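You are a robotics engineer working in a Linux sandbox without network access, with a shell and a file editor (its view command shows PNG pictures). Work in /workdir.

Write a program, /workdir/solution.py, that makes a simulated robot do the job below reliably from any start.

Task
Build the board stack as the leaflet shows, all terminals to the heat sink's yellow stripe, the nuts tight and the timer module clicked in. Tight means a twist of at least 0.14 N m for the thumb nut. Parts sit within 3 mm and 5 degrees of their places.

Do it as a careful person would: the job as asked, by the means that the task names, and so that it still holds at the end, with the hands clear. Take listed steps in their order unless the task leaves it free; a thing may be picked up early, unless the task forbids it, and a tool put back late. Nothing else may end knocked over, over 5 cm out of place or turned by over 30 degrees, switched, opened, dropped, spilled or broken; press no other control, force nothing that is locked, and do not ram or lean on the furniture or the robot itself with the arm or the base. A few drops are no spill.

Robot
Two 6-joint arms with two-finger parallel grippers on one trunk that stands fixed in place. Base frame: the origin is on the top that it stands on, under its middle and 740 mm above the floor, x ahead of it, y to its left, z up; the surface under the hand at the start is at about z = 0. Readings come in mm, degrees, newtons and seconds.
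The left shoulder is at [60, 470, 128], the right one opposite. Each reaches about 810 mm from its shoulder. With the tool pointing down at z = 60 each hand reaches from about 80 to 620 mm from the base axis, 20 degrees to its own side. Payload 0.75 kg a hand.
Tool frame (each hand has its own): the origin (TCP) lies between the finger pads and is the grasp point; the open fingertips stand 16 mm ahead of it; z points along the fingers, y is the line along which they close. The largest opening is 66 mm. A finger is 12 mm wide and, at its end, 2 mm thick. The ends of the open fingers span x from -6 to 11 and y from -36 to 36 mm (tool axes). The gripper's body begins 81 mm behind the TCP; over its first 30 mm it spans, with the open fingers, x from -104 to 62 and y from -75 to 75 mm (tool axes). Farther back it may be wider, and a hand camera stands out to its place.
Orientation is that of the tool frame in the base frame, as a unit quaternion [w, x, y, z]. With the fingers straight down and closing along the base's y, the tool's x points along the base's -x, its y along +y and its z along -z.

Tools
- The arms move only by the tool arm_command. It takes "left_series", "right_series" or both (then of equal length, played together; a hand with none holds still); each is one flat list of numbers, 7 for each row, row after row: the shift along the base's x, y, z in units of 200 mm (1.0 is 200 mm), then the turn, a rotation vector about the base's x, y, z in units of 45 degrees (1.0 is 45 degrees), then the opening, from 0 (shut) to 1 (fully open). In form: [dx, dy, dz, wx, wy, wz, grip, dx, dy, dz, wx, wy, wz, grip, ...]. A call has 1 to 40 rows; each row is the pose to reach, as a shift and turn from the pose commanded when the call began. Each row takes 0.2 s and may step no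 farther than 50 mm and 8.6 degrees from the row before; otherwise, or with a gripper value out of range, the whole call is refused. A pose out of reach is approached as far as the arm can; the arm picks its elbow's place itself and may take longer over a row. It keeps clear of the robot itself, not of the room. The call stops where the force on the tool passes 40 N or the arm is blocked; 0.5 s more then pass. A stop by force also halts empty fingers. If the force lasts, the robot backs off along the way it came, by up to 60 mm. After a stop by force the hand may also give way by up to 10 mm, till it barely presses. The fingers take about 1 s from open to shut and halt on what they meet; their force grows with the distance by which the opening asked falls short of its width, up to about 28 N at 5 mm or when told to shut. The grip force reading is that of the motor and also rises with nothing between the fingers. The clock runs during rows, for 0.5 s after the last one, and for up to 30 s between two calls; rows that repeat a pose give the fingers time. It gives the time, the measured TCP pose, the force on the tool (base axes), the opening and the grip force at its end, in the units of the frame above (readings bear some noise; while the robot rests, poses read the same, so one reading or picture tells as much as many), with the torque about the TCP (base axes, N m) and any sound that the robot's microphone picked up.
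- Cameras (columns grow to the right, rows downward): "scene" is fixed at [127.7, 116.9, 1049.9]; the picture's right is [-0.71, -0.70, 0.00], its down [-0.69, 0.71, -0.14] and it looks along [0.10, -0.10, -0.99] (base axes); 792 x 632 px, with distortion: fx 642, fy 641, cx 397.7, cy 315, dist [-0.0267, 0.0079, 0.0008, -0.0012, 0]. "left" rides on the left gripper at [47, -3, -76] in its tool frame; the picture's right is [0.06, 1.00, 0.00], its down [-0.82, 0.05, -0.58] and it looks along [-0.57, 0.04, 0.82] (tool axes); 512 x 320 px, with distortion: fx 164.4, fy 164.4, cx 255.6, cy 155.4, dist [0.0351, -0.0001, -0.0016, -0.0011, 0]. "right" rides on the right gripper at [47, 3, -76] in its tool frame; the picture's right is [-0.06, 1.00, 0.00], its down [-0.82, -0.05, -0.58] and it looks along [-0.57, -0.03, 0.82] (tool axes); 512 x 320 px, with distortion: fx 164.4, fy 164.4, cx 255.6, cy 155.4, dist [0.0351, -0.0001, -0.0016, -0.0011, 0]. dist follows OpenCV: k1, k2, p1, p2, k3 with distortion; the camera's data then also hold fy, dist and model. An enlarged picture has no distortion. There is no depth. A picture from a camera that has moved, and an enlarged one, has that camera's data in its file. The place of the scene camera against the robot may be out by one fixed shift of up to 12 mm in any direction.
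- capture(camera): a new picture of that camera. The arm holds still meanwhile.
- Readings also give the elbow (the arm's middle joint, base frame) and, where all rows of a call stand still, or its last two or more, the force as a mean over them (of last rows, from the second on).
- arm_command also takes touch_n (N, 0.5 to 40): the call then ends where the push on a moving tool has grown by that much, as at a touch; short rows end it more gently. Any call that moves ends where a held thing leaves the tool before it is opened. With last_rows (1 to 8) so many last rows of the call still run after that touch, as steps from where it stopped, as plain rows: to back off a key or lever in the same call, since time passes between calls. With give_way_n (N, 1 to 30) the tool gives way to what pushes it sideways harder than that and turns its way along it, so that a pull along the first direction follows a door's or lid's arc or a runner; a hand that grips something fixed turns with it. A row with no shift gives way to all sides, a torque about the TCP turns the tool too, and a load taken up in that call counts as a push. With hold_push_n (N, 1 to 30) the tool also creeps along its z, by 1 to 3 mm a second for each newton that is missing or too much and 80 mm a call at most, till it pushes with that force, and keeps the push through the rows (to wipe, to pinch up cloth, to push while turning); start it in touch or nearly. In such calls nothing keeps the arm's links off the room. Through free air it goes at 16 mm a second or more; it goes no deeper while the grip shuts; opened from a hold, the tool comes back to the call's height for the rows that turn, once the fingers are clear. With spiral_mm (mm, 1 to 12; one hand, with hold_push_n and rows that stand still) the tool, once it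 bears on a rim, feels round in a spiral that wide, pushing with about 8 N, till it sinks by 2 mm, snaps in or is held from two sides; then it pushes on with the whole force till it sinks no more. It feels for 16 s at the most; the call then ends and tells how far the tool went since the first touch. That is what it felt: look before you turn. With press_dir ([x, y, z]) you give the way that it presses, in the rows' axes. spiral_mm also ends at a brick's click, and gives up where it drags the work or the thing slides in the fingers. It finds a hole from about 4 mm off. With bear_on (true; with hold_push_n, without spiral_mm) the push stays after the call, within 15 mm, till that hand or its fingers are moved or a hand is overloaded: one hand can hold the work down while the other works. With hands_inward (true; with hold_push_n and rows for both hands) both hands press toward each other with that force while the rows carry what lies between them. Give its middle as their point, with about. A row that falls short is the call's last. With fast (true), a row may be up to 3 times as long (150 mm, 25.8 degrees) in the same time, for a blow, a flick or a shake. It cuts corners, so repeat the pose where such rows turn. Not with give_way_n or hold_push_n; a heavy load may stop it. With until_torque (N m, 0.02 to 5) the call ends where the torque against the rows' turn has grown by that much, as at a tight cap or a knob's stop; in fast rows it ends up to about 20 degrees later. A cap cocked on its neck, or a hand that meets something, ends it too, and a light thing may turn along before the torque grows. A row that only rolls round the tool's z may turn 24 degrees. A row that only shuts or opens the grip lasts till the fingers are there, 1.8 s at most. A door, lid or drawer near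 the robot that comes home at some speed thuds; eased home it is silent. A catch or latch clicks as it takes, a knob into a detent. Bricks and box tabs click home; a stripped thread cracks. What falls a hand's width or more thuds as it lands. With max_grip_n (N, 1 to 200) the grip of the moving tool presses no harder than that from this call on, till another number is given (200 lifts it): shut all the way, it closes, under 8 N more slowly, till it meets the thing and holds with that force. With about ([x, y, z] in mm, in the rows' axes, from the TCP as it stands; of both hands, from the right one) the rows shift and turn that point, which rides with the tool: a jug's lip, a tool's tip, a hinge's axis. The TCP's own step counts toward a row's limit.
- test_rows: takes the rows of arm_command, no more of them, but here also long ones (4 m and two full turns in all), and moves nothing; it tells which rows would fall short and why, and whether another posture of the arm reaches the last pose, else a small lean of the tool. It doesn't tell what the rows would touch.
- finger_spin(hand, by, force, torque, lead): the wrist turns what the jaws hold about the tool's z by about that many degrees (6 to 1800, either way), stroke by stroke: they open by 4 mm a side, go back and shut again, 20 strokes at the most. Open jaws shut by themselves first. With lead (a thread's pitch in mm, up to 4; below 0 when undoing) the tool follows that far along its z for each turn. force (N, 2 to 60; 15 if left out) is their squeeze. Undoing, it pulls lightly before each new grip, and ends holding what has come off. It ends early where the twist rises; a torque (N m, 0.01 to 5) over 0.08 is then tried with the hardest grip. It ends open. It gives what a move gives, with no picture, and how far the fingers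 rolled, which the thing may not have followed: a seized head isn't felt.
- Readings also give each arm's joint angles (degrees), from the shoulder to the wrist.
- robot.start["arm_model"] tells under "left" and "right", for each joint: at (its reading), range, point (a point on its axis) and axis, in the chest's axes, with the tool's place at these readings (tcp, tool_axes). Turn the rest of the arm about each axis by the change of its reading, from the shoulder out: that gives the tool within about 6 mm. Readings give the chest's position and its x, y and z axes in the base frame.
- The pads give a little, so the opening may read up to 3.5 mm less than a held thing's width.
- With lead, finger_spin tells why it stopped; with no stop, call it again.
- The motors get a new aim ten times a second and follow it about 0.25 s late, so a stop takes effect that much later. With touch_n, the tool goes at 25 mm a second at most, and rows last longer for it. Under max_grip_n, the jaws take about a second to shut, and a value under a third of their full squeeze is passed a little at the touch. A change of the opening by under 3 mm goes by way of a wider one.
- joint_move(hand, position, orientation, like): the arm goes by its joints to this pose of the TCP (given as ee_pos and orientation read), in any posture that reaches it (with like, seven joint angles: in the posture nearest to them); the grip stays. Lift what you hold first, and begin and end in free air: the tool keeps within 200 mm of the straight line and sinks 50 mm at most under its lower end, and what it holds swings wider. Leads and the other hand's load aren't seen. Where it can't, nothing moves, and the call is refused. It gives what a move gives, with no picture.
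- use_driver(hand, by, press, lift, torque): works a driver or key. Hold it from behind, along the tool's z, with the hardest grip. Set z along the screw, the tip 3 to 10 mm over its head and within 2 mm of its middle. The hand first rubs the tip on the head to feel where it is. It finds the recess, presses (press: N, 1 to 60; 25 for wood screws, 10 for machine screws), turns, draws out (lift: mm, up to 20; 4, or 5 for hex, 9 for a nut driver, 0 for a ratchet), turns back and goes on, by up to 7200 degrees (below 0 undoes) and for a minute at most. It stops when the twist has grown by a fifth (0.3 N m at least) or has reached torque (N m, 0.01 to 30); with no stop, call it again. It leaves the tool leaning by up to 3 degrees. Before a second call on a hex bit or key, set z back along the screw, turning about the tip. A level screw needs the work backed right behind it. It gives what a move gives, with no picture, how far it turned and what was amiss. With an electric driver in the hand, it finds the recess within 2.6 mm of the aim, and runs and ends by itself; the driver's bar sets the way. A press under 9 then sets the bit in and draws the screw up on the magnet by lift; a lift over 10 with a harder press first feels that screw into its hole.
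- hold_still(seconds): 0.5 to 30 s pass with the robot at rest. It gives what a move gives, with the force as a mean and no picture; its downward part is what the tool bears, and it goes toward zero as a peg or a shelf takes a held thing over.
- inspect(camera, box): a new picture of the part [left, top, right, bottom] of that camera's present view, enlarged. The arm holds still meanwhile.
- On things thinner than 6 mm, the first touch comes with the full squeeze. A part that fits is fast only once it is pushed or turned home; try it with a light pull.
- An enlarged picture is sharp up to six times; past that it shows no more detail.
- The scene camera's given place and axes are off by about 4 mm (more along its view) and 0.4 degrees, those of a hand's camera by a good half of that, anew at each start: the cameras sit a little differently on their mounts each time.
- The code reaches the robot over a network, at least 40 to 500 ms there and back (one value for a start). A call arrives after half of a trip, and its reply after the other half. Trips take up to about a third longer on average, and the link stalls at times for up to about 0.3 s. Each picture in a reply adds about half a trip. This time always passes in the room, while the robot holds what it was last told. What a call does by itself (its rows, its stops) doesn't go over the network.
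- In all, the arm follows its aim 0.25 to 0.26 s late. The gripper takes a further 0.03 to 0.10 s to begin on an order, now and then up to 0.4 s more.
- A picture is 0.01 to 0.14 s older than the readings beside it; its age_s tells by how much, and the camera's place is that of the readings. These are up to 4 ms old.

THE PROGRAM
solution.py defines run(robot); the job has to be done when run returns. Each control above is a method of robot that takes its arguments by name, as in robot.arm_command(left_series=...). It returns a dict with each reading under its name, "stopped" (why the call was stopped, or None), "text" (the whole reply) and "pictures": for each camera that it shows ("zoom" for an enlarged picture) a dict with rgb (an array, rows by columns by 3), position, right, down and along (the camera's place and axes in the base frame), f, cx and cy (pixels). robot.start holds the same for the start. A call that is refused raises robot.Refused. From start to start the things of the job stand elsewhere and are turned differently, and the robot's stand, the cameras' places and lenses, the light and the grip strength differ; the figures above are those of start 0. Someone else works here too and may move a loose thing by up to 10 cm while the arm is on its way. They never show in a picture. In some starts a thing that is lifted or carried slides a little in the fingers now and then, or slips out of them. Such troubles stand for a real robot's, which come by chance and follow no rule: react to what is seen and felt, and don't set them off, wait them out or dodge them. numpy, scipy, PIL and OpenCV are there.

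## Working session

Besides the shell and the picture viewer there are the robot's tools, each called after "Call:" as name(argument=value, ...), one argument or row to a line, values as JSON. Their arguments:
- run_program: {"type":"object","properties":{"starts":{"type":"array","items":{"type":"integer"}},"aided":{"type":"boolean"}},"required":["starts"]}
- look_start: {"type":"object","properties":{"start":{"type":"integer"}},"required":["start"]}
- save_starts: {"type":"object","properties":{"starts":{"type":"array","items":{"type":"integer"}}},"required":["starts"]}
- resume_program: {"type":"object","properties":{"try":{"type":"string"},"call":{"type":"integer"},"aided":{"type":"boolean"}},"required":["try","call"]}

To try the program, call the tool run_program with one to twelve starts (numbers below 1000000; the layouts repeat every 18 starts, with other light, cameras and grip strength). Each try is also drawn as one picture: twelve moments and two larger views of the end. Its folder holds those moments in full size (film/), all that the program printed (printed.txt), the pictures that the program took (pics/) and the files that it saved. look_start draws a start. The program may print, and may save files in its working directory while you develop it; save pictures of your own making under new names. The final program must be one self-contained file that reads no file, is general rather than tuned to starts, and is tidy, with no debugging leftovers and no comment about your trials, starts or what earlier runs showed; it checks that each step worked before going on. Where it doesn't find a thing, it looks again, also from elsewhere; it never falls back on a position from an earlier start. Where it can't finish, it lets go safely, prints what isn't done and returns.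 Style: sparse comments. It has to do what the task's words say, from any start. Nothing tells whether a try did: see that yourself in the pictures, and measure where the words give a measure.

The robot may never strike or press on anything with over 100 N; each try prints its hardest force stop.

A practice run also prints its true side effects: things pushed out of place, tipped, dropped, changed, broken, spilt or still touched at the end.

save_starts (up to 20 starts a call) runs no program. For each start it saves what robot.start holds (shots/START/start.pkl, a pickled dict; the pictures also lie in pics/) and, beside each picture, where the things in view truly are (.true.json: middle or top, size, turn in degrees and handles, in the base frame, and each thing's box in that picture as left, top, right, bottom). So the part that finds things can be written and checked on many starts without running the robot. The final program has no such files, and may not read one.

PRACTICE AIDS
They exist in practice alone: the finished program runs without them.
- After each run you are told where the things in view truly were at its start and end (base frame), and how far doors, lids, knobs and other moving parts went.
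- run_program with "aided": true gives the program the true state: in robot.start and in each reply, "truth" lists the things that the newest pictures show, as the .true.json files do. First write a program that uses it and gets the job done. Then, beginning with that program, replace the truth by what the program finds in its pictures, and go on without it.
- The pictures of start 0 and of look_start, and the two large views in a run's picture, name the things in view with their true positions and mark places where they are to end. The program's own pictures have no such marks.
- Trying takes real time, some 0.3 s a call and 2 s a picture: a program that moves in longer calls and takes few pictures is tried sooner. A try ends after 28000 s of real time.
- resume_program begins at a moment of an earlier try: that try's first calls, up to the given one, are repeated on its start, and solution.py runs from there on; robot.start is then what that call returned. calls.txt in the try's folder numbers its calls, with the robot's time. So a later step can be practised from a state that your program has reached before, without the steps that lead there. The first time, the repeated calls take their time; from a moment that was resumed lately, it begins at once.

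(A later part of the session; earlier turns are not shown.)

View /workdir/tmp/m0.png

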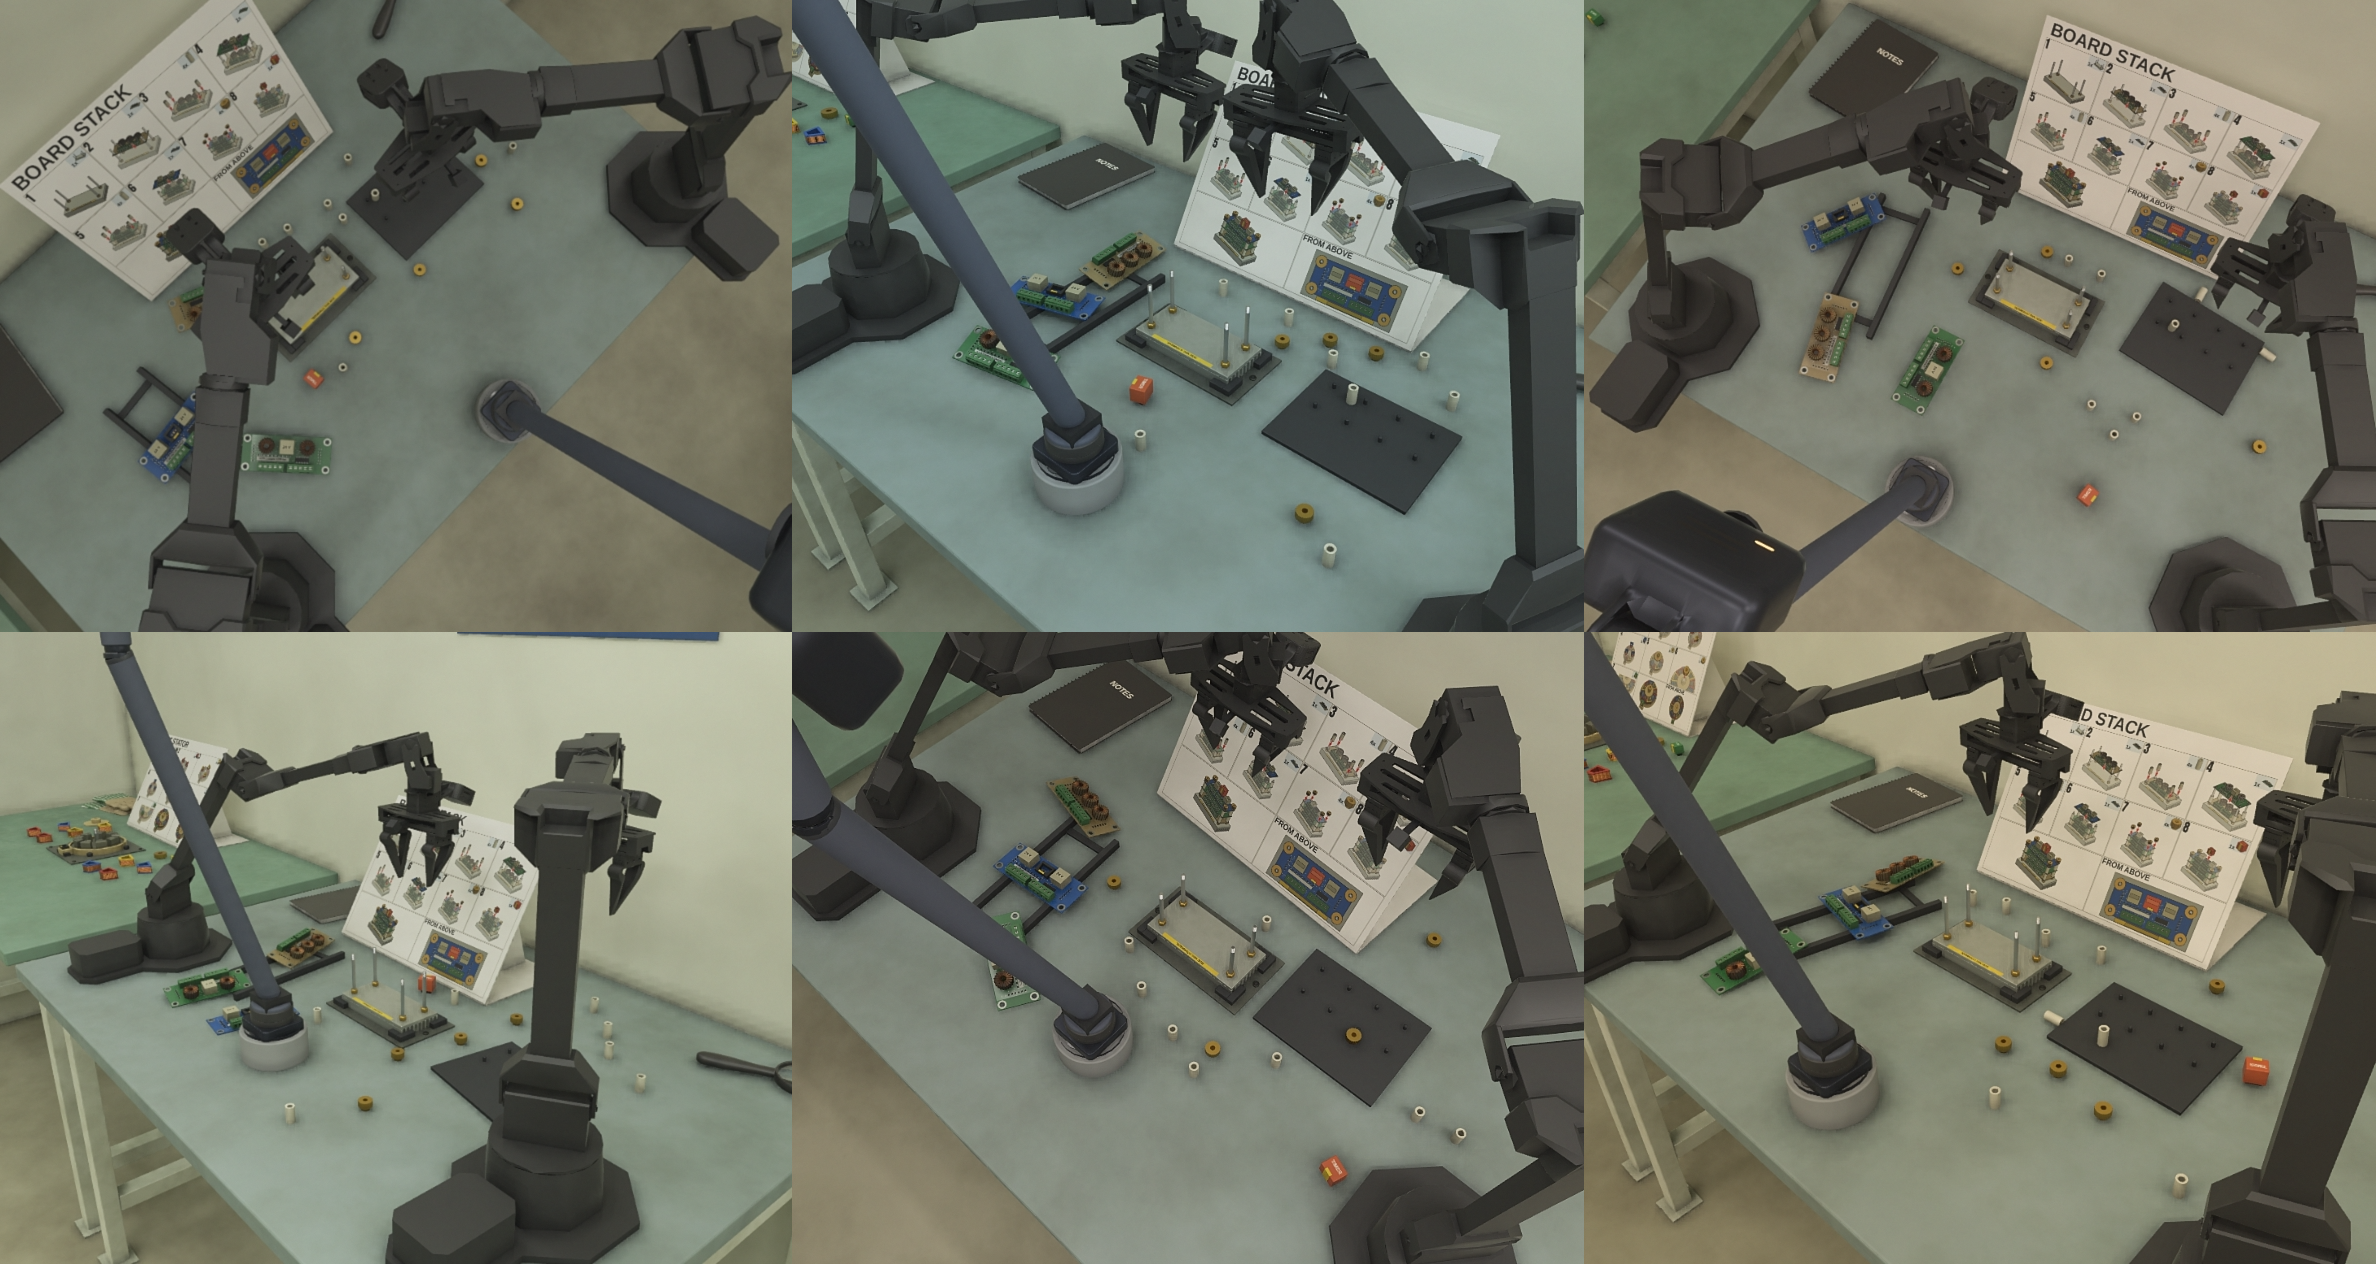

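View /workdir/tmp/m1.png

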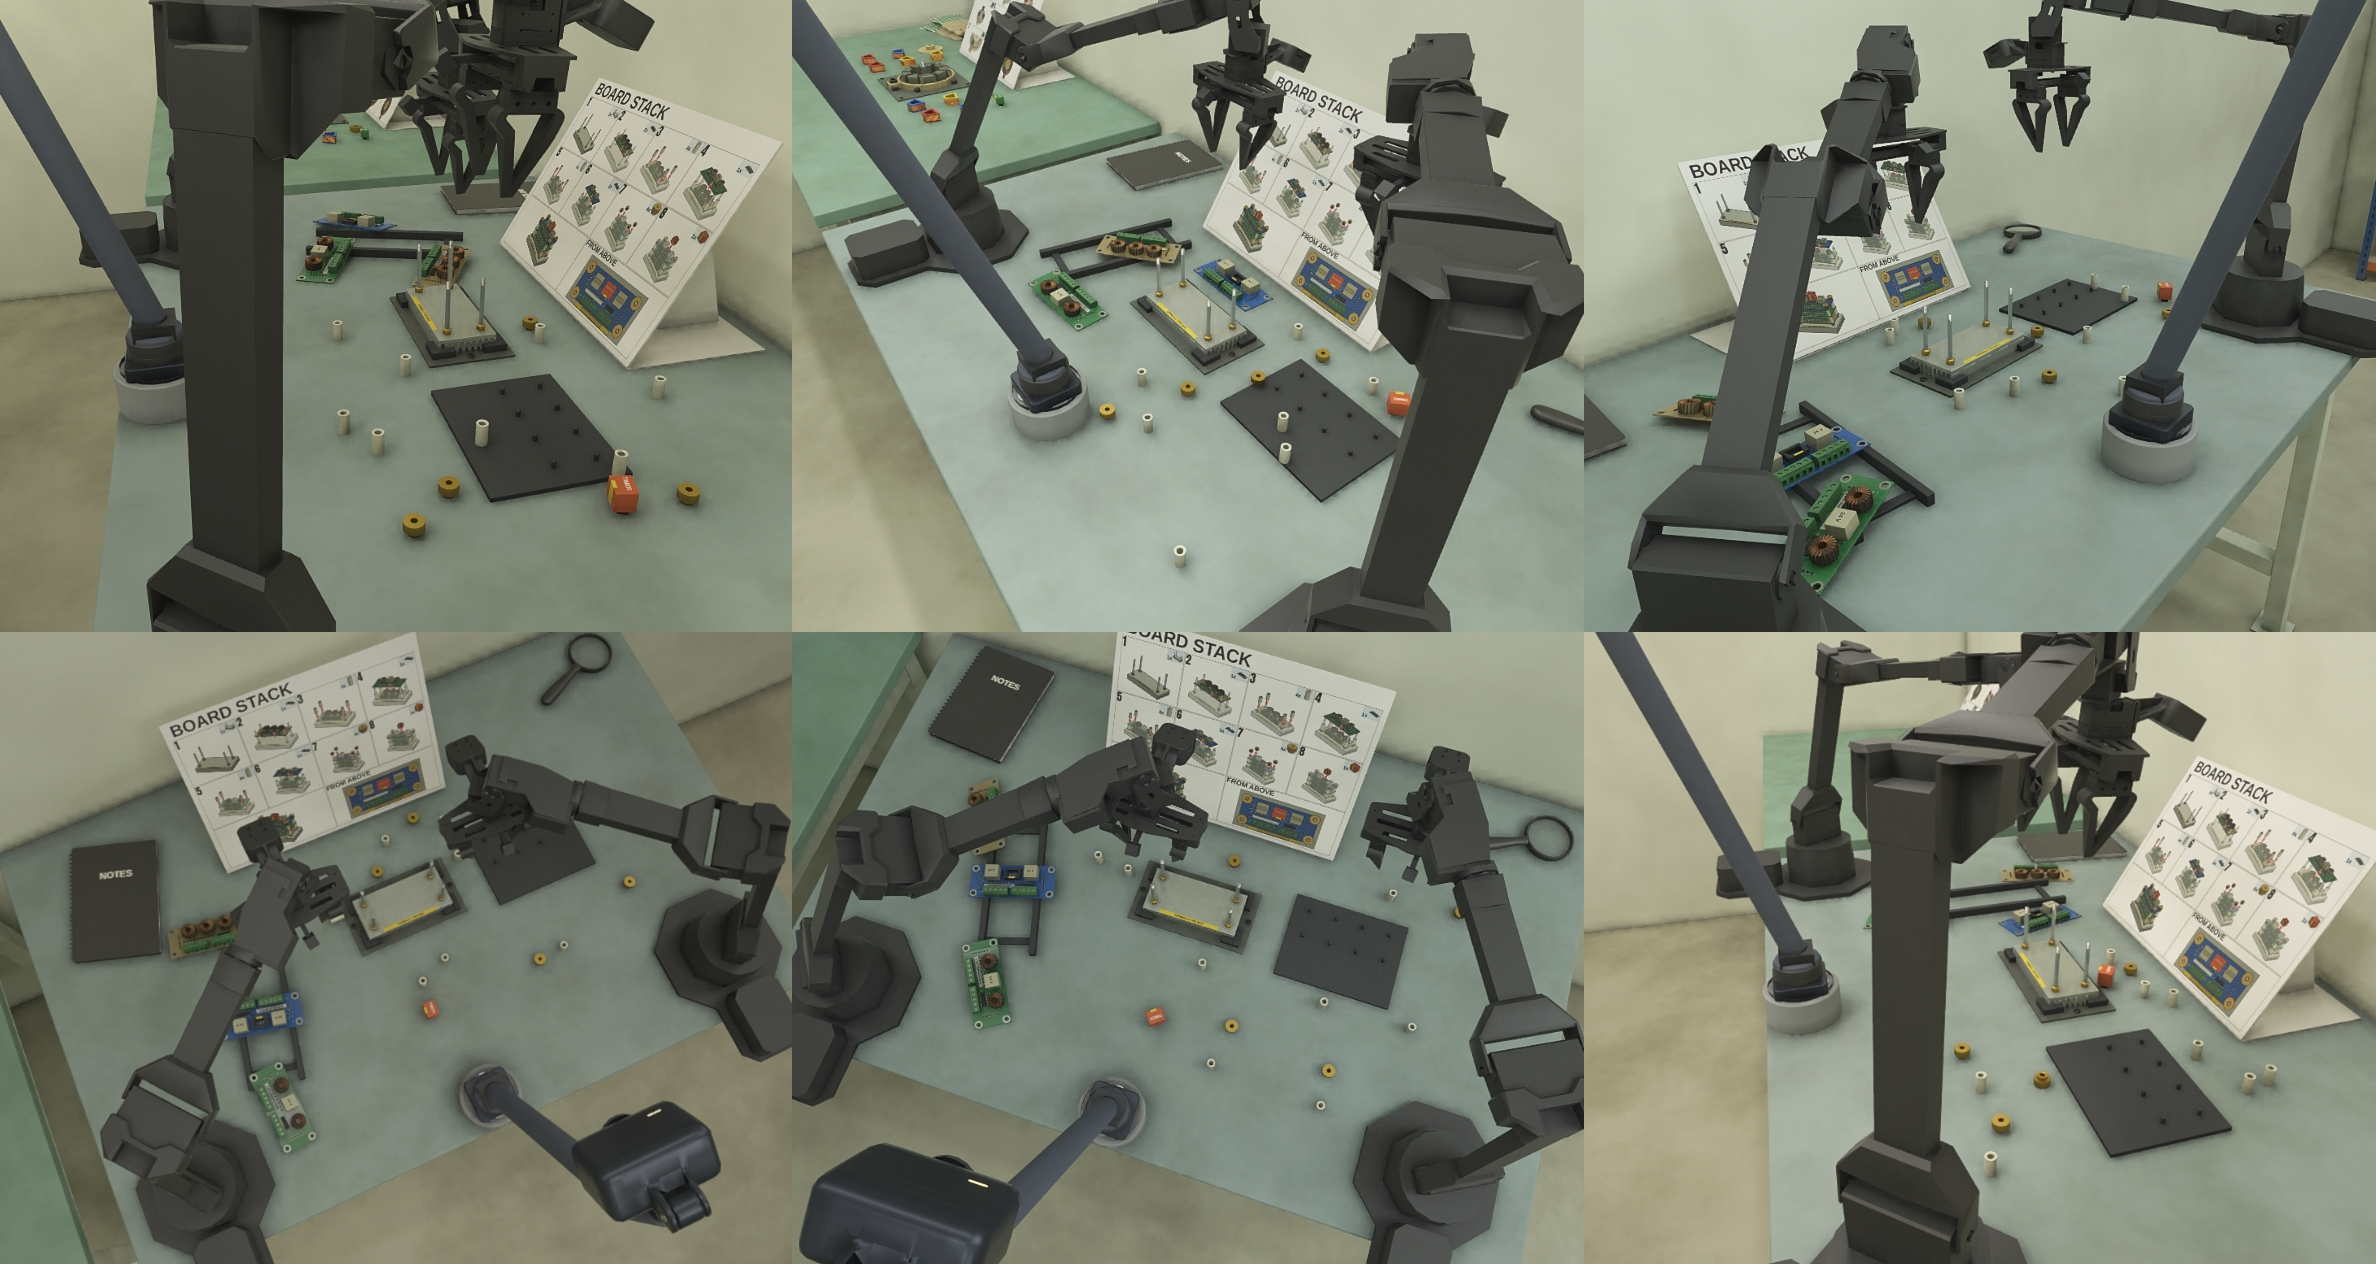

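View /workdir/tmp/m2.png

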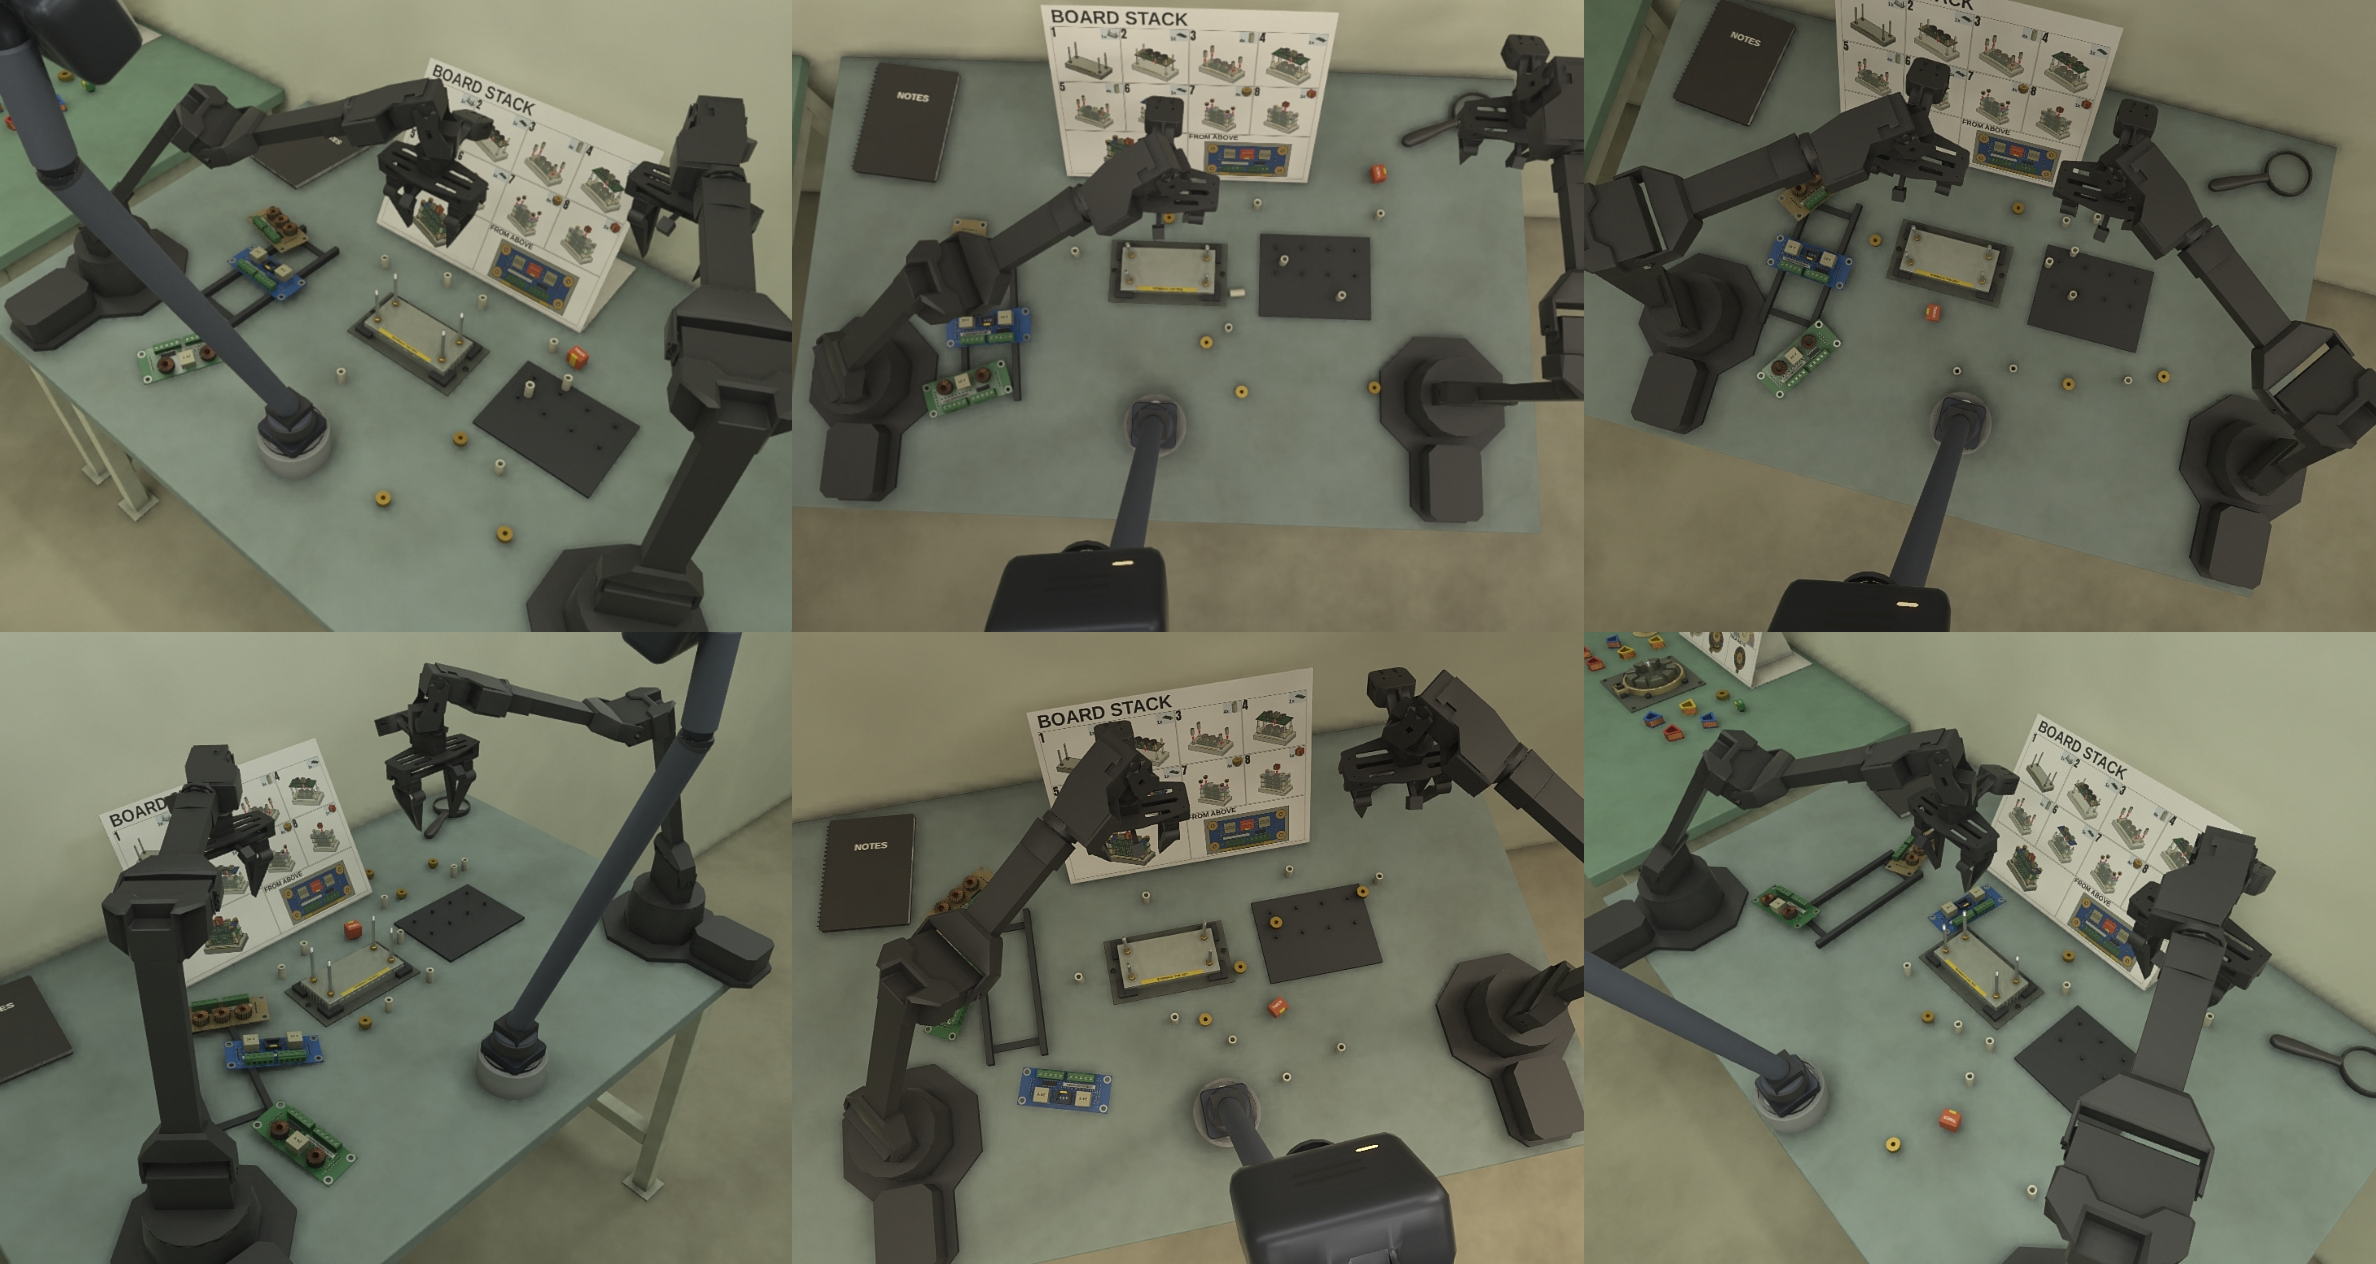

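```bash
cd /workdir; cat > solution.py <<'E'
import pickle, numpy as np
def run(robot):
    out=[]
    for box in ([420,10,740,280],[440,30,600,130],[580,70,740,180],[440,90,590,220],[540,130,720,275],[370,235,530,360],[195,280,295,390],[290,315,400,420],[205,180,310,260],[480,475,530,515],[440,235,540,300]):
        r=robot.inspect(camera='scene',box=box)
        p=r['pictures']['zoom']
        print({a:(b if a!='rgb' else b.shape) for a,b in p.items()}, r['t'] if 't' in r else None)
        out.append(r)
    print(r['text'], r.keys())
    print(r.get('truth'))
    r=robot.inspect(camera='left',box=[150,0,362,160]); print({a:(b if a!='rgb' else b.shape) for a,b in r['pictures']['zoom'].items()})
    r=robot.inspect(camera='left',box=[0,0,512,320]); print({a:(b if a!='rgb' else b.shape) for a,b in r['pictures']['zoom'].items()})
    r=robot.inspect(camera='left',box=[150,40,235,93]); print({a:(b if a!='rgb' else b.shape) for a,b in r['pictures']['zoom'].items()})
    r=robot.arm_command(left_series=[0,0,0.1,0,0,0,1])
    print(r['text'], r.keys(), r['pictures'].keys())
    print([m for m in dir(robot) if not m.startswith('_')])
E
```

```text
(no output)
```

Call:
run_program(
  starts=[2],
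  aided=true,
)

```text
start 2: the program ran to its end; ended at 8 s after 15 calls; force stops 0; side effects: none; picture: runs/003_start2/film.png
truly, at the start (base frame, mm): stacking board middle [140.0, 253.0, 18.0], turned 15.0 degrees; stacking board middle [172.0, 89.0, 9.0], turned -179.0 degrees; stacking board middle [325.0, 349.0, 18.0], turned -37.0 degrees; spacer middle [447.0, -83.0, 12.0], turned 163.0 degrees; spacer middle [216.0, -215.0, 12.0], turned -119.0 degrees; spacer middle [258.0, -234.0, 12.0], turned 130.0 degrees; spacer middle [422.0, -225.0, 18.0], turned 23.0 degrees; spacer middle [242.0, -165.0, 12.0], turned -156.0 degrees; spacer middle [456.0, -379.0, 6.0], turned -11.0 degrees; spacer middle [500.0, -244.0, 6.0], turned 86.0 degrees; spacer middle [446.0, -24.0, 12.0], turned -158.0 degrees; thumb nut middle [444.0, 15.0, 7.0], turned -139.0 degrees; thumb nut middle [344.0, 132.0, 7.0], turned 75.0 degrees; thumb nut middle [308.0, -420.0, 7.0], turned -3.0 degrees; thumb nut middle [270.0, -73.0, 7.0], turned 61.0 degrees; timer module middle [116.0, -220.0, 14.0], turned -11.0 degrees
truly, at the end (base frame, mm): stacking board middle [140.0, 253.0, 18.0], turned 15.0 degrees; stacking board middle [172.0, 89.0, 9.0], turned -179.0 degrees; stacking board middle [325.0, 349.0, 18.0], turned -37.0 degrees; spacer middle [447.0, -83.0, 12.0], turned 163.0 degrees; spacer middle [216.0, -215.0, 12.0], turned -119.0 degrees; spacer middle [258.0, -234.0, 12.0], turned 130.0 degrees; spacer middle [422.0, -225.0, 18.0], turned 23.0 degrees; spacer middle [242.0, -165.0, 12.0], turned -156.0 degrees; spacer middle [456.0, -379.0, 6.0], turned -11.0 degrees; spacer middle [500.0, -244.0, 6.0], turned 86.0 degrees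; spacer middle [446.0, -24.0, 12.0], turned -158.0 degrees; thumb nut middle [444.0, 15.0, 7.0], turned -139.0 degrees; thumb nut middle [344.0, 132.0, 7.0], turned 75.0 degrees; thumb nut middle [308.0, -420.0, 7.0], turned -3.0 degrees; thumb nut middle [270.0, -73.0, 7.0], turned 61.0 degrees; timer module middle [116.0, -220.0, 14.0], turned -11.0 degrees
tre': [344.0, 132.0, 7.0], 'size': [20.0, 20.0, 14.0], 'yaw': 75.0, 'tilt': 0, 'foot_top_z': [0.0, 14.0]}, {'name': 'thumb nut', 'centre': [308.0, -420.0, 7.0], 'size': [20.0, 20.0, 14.0], 'yaw': -3.0, 'tilt': 0, 'foot_top_z': [0.0, 14.0]}, {'name': 'thumb nut', 'centre': [270.0, -73.0, 7.0], 'size': [20.0, 20.0, 14.0], 'yaw': 61.0, 'tilt': 0, 'foot_top_z': [0.0, 14.0]}, {'name': 'timer module', 'centre': [116.0, -220.0, 14.0], 'size': [26.0, 21.0, 28.0], 'yaw': -11.0, 'tilt': 0, 'foot_top_z': [0.0, 28.0]}]
{'position': array([290.5, 106.5, 341.8]), 'right': array([-0.0597,  0.9982,  0.0076]), 'down': array([0.8211, 0.0447, 0.5691]), 'along': array([ 0.5677,  0.0402, -0.8222]), 'f': 339.5, 'cx': 254.7, 'cy': 310.4, 'age_s': 0.117, 'rgb': (320, 512, 3)}
{'position': array([290.6, 106.5, 341.7]), 'right': array([-0.0597,  0.9982,  0.0075]), 'down': array([0.8211, 0.0448, 0.5691]), 'along': array([ 0.5677,  0.0402, -0.8223]), 'f': 169.5, 'cx': 254.5, 'cy': 154.9, 'age_s': 0.099, 'rgb': (320, 512, 3)}
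{'position': array([290.6, 106.5, 341.7]), 'right': array([-0.0598,  0.9982,  0.0075]), 'down': array([0.8211, 0.0448, 0.5691]), 'along': array([ 0.5677,  0.0402, -0.8223]), 'f': 1011.2, 'cx': 635.7, 'cy': 695.2, 'age_s': 0.101, 'rgb': (320, 512, 3)}
t: 7.5
left_ee_pos: [336.5, 111.9, 288.6]
left_orientation: [-0.001, 0.0, 1.0, 0.0]
left_ft_force: [-6.1, 5.7, -5.9]
left_ft_torque: [-0.08, -0.13, -0.01]
left_finger_gap: 65.8
left_gripper_force: 0.0
left_joint angles: [52.3, 23.1, 0.0, 45.8, 0.1, 111.2, 52.3]
left_elbow: [165.3, 333.2, 382.0]
right_ee_pos: [399.9, -282.0, 221.4]
right_orientation: [-0.004, -0.001, 1.0, -0.003]
right_ft_force: [-0.9, 0.0, -0.5]
right_ft_torque: [0.04, -0.03, 0.02]
right_finger_gap: 66.0
right_gripper_force: 0.0
right_joint angles: [29.0, 6.0, 0.0, 83.8, -0.1, 90.9, 28.9]
right_elbow: [139.1, -428.0, 420.6]
left joints allow a turn about the tool's z of: [220.0, -120.0]
chest position: [-0.1, -0.0, 127.8]
chest axes: [[1.0, 0.0, 0.0], [0.0, 1.0, 0.0], [0.0, 0.0, 1.0]] dict_keys(['stopped', 'text', 't', 'left_ee_pos', 'left_orientation', 'left_ft_force', 'left_ft_torque', 'left_finger_gap', 'left_gripper_force', 'left_joint angles', 'left_elbow', 'right_ee_pos', 'right_orientation', 'right_ft_force', 'right_ft_torque', 'right_finger_gap', 'right_gripper_force', 'right_joint angles', 'right_elbow', "left joints allow a turn about the tool's z of", 'chest position', 'chest axes', 'truth', 'pictures']) dict_keys([])
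['Refused', 'start']
```

```bash
cd /workdir; ls runs/003_start2 runs/003_start2/pics; head -c 2500 runs/003_start2/printed.txt; cat runs/003_start2/calls.txt | head -5; cat > mont.py <<'E'
import sys,numpy as np
from PIL import Image
def mont(files,out,cols,scale=1.0):
    ims=[Image.open(f).convert('RGB') if isinstance(f,str) else Image.fromarray(f) for f in files]
    w=int(max(i.width for i in ims)*scale);h=int(max(i.height for i in ims)*scale)
    rows=(len(ims)+cols-1)//cols
    M=Image.new('RGB',(w*cols,h*rows))
    for k,i in enumerate(ims):
        M.paste(i.resize((int(i.width*scale),int(i.height*scale)),Image.LANCZOS),((k%cols)*w,(k//cols)*h))
    M.save(out)
if __name__=='__main__':
    mont(sys.argv[4:],sys.argv[1],int(sys.argv[2]),float(sys.argv[3]))
E
cd runs/003_start2/pics; F=($(ls *zoom*.png)); python3 /workdir/mont.py /workdir/tmp/a.png 2 1 ${F[@]:1:4}; python3 /workdir/mont.py /workdir/tmp/b.png 3 0.75 ${F[@]:5:6}
```

```text
runs/003_start2:
calls.txt
film
film.png
pics
printed.txt
solution.py

runs/003_start2/pics:
000_left.json
000_left.png
000_right.json
000_right.png
000_scene.json
000_scene.png
001_zoom.json
001_zoom.png
002_zoom.json
002_zoom.png
003_zoom.json
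003_zoom.png
004_zoom.json
004_zoom.png
005_zoom.json
005_zoom.png
006_zoom.json
006_zoom.png
007_zoom.json
007_zoom.png
008_zoom.json
008_zoom.png
009_zoom.json
009_zoom.png
010_zoom.json
010_zoom.png
011_zoom.json
011_zoom.png
012_zoom.json
012_zoom.png
014_zoom.json
014_zoom.png
015_zoom.json
015_zoom.png
{'position': array([ -38.7, -124.2, 1072.7]), 'right': array([ 0.4883, -0.8727,  0.    ]), 'down': array([-0.8233, -0.4607, -0.3316]), 'along': array([ 0.2893,  0.1619, -0.9434]), 'f': 1600.4, 'cx': -29.6, 'cy': 713.0, 'age_s': 0.113, 'rgb': (632, 792, 3)} None
{'position': array([ -38.7, -124.2, 1072.7]), 'right': array([ 0.4883, -0.8727,  0.    ]), 'down': array([-0.8233, -0.4607, -0.3316]), 'along': array([ 0.2893,  0.1619, -0.9434]), 'f': 3404.9, 'cx': -208.4, 'cy': 1476.8, 'age_s': 0.092, 'rgb': (632, 792, 3)} None
{'position': array([ -38.7, -124.2, 1072.7]), 'right': array([ 0.4883, -0.8727,  0.    ]), 'down': array([-0.8233, -0.4607, -0.3316]), 'along': array([ 0.2893,  0.1619, -0.9434]), 'f': 3370.8, 'cx': -888.7, 'cy': 1247.9, 'age_s': 0.091, 'rgb': (632, 792, 3)} None
{'position': array([ -38.7, -124.2, 1072.7]), 'right': array([ 0.4883, -0.8727,  0.    ]), 'down': array([-0.8233, -0.4607, -0.3316]), 'along': array([ 0.2893,  0.1619, -0.9434]), 'f': 3340.6, 'cx': -171.3, 'cy': 1090.4, 'age_s': 0.106, 'rgb': (632, 792, 3)} None
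{'position': array([ -38.7, -124.2, 1072.7]), 'right': array([ 0.4883, -0.8727,  0.    ]), 'down': array([-0.8233, -0.4607, -0.3316]), 'along': array([ 0.2893,  0.1619, -0.9434]), 'f': 2988.4, 'cx': -610.6, 'cy': 804.8, 'age_s': 0.119, 'rgb': (632, 792, 3)} None
{'position': array([ -38.7, -124.2, 1072.7]), 'right': array([ 0.4883, -0.8727,  0.    ]), 'down': array([-0.8233, -0.4607, -0.3316]), 'along': array([ 0.2893,  0.1619, -0.9434]), 'f': 3430.8, 'cx': 136.9, 'cy': 403.1, 'age_s': 0.097, 'rgb': (632, 792, 3)} None
{'position': array([ -38.7, -124.2, 1072.7]), 'right': array([ 0.4883, -0.8727,  0.    ]), 'down': array([-0.8233, -0.4607, -0.3316]), 'along': array([ 0.2893,  0.1619, -0.9434]), 'f': 3980.1, 'cx': 1271.5, 'cy': 201.3, 'age_s': 0.12, 'rgb': (632, 792, 3)} None
{'position': array([ -38.7, -124.2, 1072.7]), 'right': array([ 0.4883, -0.8727,  0.    ]), 'down': array([-0.8233, -0.4607, -0.3316]), 'along': array([ 0.2893,  0.1619, -0.9434]), 'f': 4174.5, 'cx': 712.8, 'cy': -0.1, 'age_s': 0.122, 'rgb': (632, 792, 3)} None
{'position': array([ -38.7, -124.2, 1072.7]), 'right': array([ 0.4883, -0.8727,  0.    ]), 'down': array([-0.8233, -0.4607, -0.3316]), 'along': array([ 0.2893,  0.1619, -0.9434]), 'f': 5216.6, 'cx': 1450.3, 'cy': 1032.4, 'age_s': 0.104, 'rgb': (632, 792, 3)} None
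{'position': array([ -38.7, -124.2, 1072.7]), 'right': array([ 0.4883, -0.8727,  0.    ]), 'down': array([-0.8233, -0.4607, -0.3316]),1 0.2 s inspect
2 0.7 s inspect
3 1.2 s inspect
4 1.6 s inspect
5 2.1 s inspect
```

View /workdir/tmp/a.png

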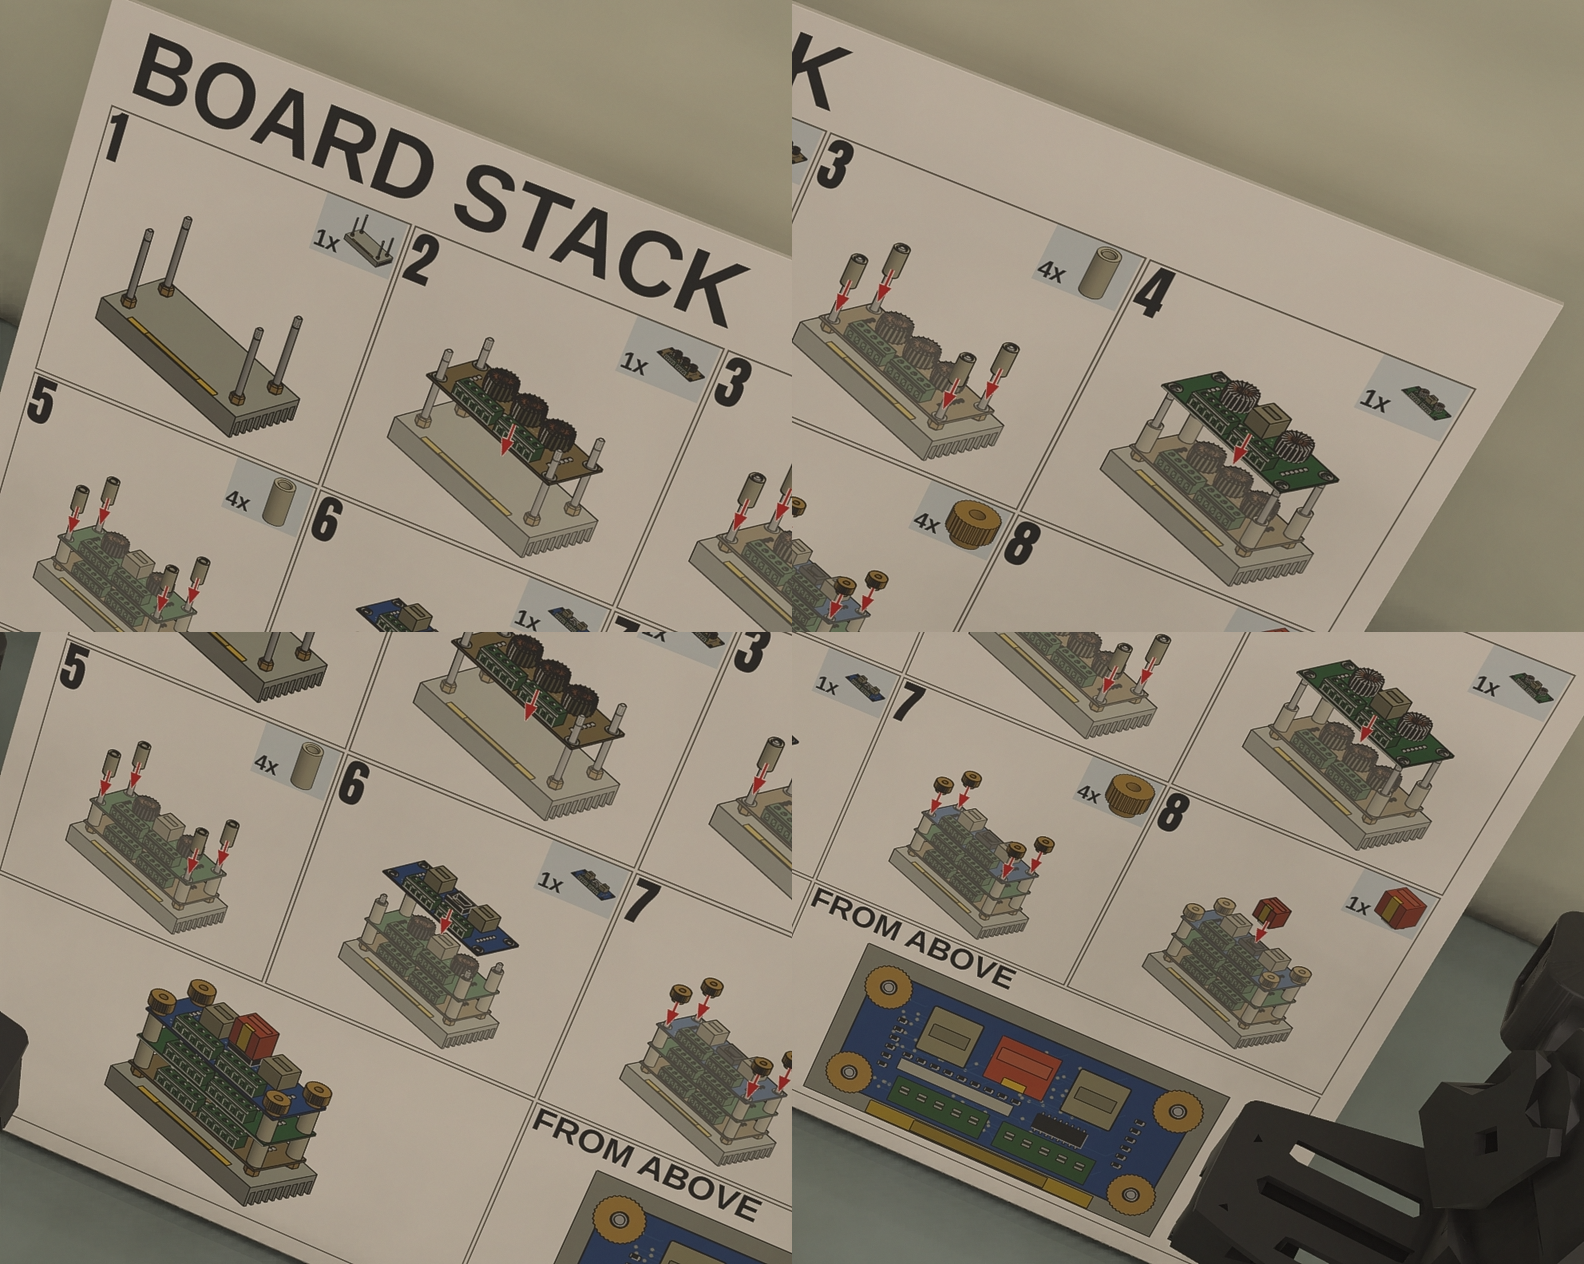

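View /workdir/tmp/b.png

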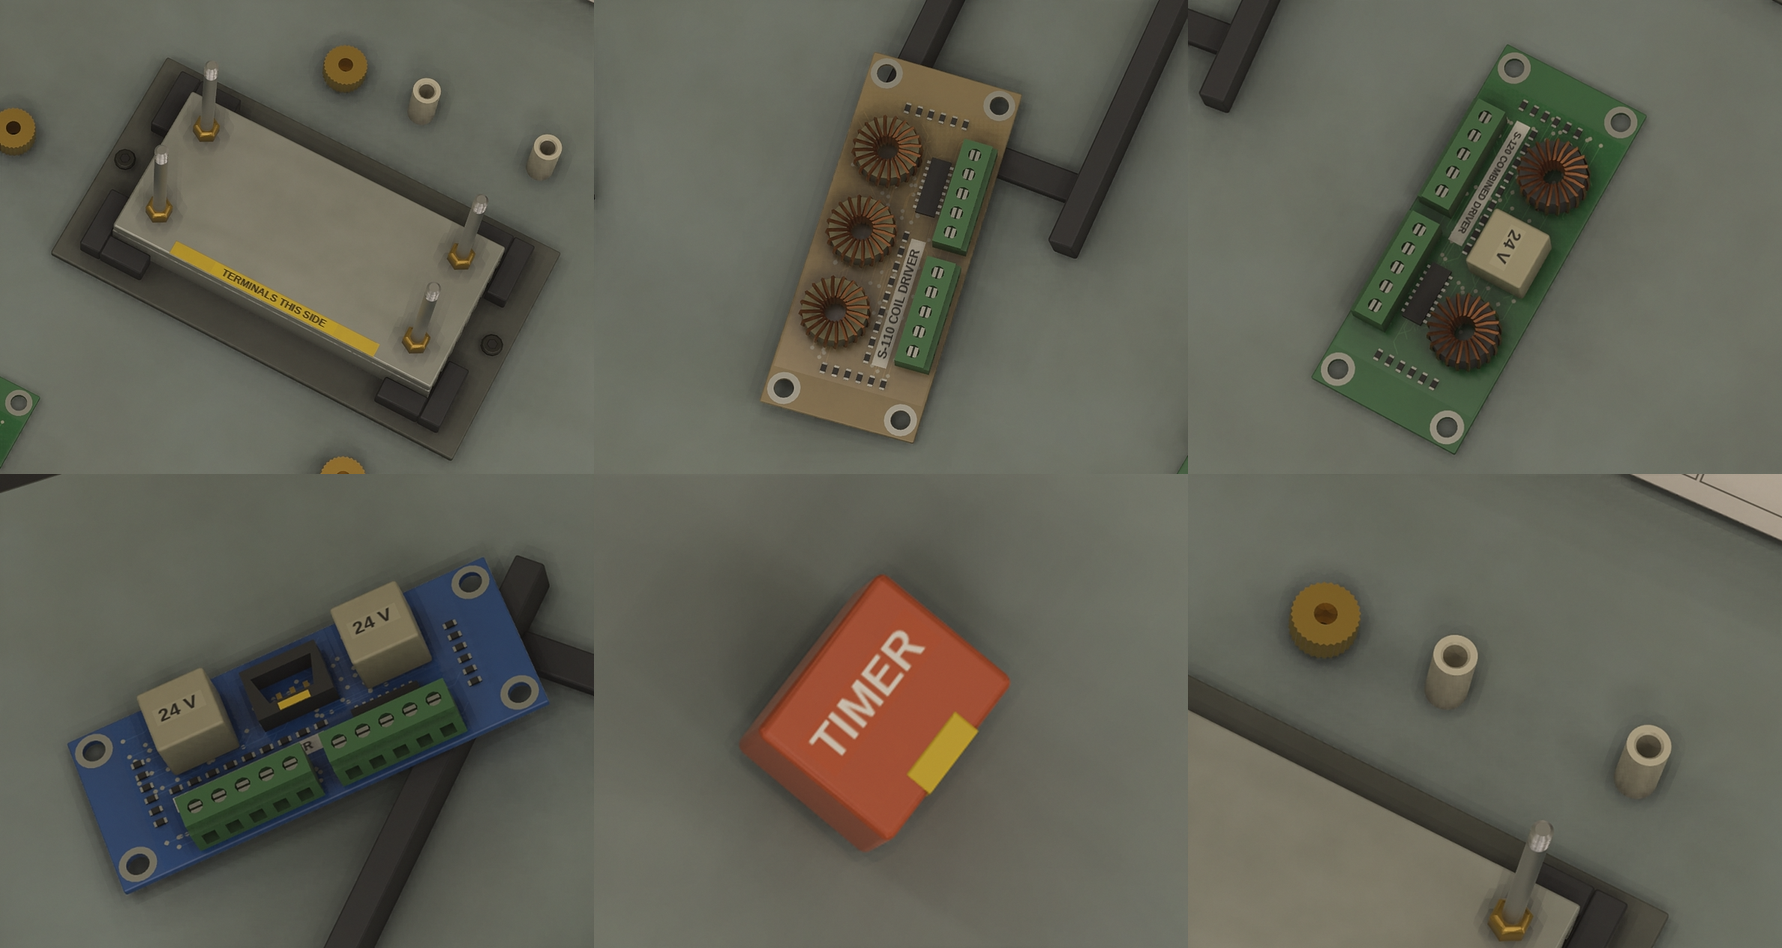

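```bash
cd /workdir; mkdir -p dev; cat > dev/base.py <<'E'
import pickle, time, numpy as np, cv2
from scipy.spatial.transform import Rotation as Rot
def q2R(q): return Rot.from_quat([q[1],q[2],q[3],q[0]]).as_matrix()
def rv(v): return Rot.from_rotvec(v).as_matrix()
def lg(R): return Rot.from_matrix(R).as_rotvec()
DOWN=np.diag([-1.,1,-1])
def Rz(a): return rv([0,0,np.radians(a)])
def Ry(a): return rv([0,np.radians(a),0])
def Rx(a): return rv([np.radians(a),0,0])
class B:
    def __init__(s,robot):
        s.r=robot; s.last=robot.start; s.log=[('start',{},robot.start,None)]
        s.cmd={h:s.pose(h) for h in('left','right')}
    def pose(s,h): return np.array(s.last[h+'_ee_pos']),q2R(s.last[h+'_orientation'])
    def call(s,n,**k):
        t=time.time(); r=getattr(s.r,n)(**k)
        if 't' in r: s.last=r
        s.log.append((n,k,r,dict(s.cmd),time.time()-t)); return r
    def go(s,h,p,R,g=1,step=30,hold=0,**k):
        p0,R0=s.cmd[h]; d=np.array(p)-p0; w=lg(R@R0.T)
        n=int(max(1,np.ceil(np.linalg.norm(d)/step),np.ceil(np.degrees(np.linalg.norm(w))/8)))
        rows=[[*(d*i/n/200),*(np.degrees(w)*i/n/45),g] for i in list(range(1,n+1))+[n]*hold]
        s.cmd[h]=(np.array(p,float),R)
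        r=s.call('arm_command',**{h+'_series':[float(x) for x in np.ravel(rows)]},**k)
        if r['stopped']: print('STOP',r['stopped'])
        return r
    def save(s): pickle.dump(s.log,open('log.pkl','wb'))
E
python3 - <<'E'
import pickle,numpy as np,cv2
s=pickle.load(open('/workdir/shots/2/start.pkl','rb'));p=s['pictures']['scene']
def bp(u,v,z):
    K=np.array([[p['f'],0,p['cx']],[0,p['fy'],p['cy']],[0,0,1]])
    x,y=cv2.undistortPoints(np.array([[[u,v]]],float),K,p['dist']).ravel()
    d=p['right']*x+p['down']*y+p['along'];return p['position']+d*(z-p['position'][2])/d[2]
print(bp(453,299,22),bp(1992-1584,200,0),bp(2215-1584,272,0))
E
cat dev/base.py > solution.py; cat >> solution.py <<'E'
def run(robot):
    b=B(robot); h='left'
    def shots(z=False):
        b.call('capture',camera=h)
    b.go(h,[350,0,170],DOWN); shots()
    b.call('inspect',camera=h,box=[128,20,384,180])
    b.go(h,[350,0,170],DOWN,g=0,hold=6); shots()
    b.call('inspect',camera=h,box=[213,100,298,153])
    b.go(h,[350,0,170],DOWN,g=0.3,hold=6)
    b.call('inspect',camera=h,box=[213,100,298,153])
    b.go(h,[330,60,130],DOWN,g=0.3); shots()
    b.call('inspect',camera=h,box=[192,60,320,140])
    b.go(h,[350,0,170],Rz(-90)@DOWN,g=1); shots()
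    b.call('capture',camera='scene')
    rng=np.random.default_rng(0)
    p=np.array([350,0,170.]);R=Rz(-60)@DOWN
    b.go(h,p,R)
    for ax in range(3):
        for sg,n in((1,10),(-1,16),(1,6)):
            for i in range(n):
                p[ax]+=sg*1.0
                r=b.go(h,p.copy(),R)
                print(np.round(p,1),r[h+'_ee_pos'],r[h+'_joint angles'],r[h+'_ft_force'],r[h+'_ft_torque'],round(b.log[-1][4],2))
    b.save()
E
```

```text
[351.15619887  -8.52316798  22.        ] [484.45777383 147.97779468   0.        ] [ 548.7917873  -244.84943187    0.        ]
```

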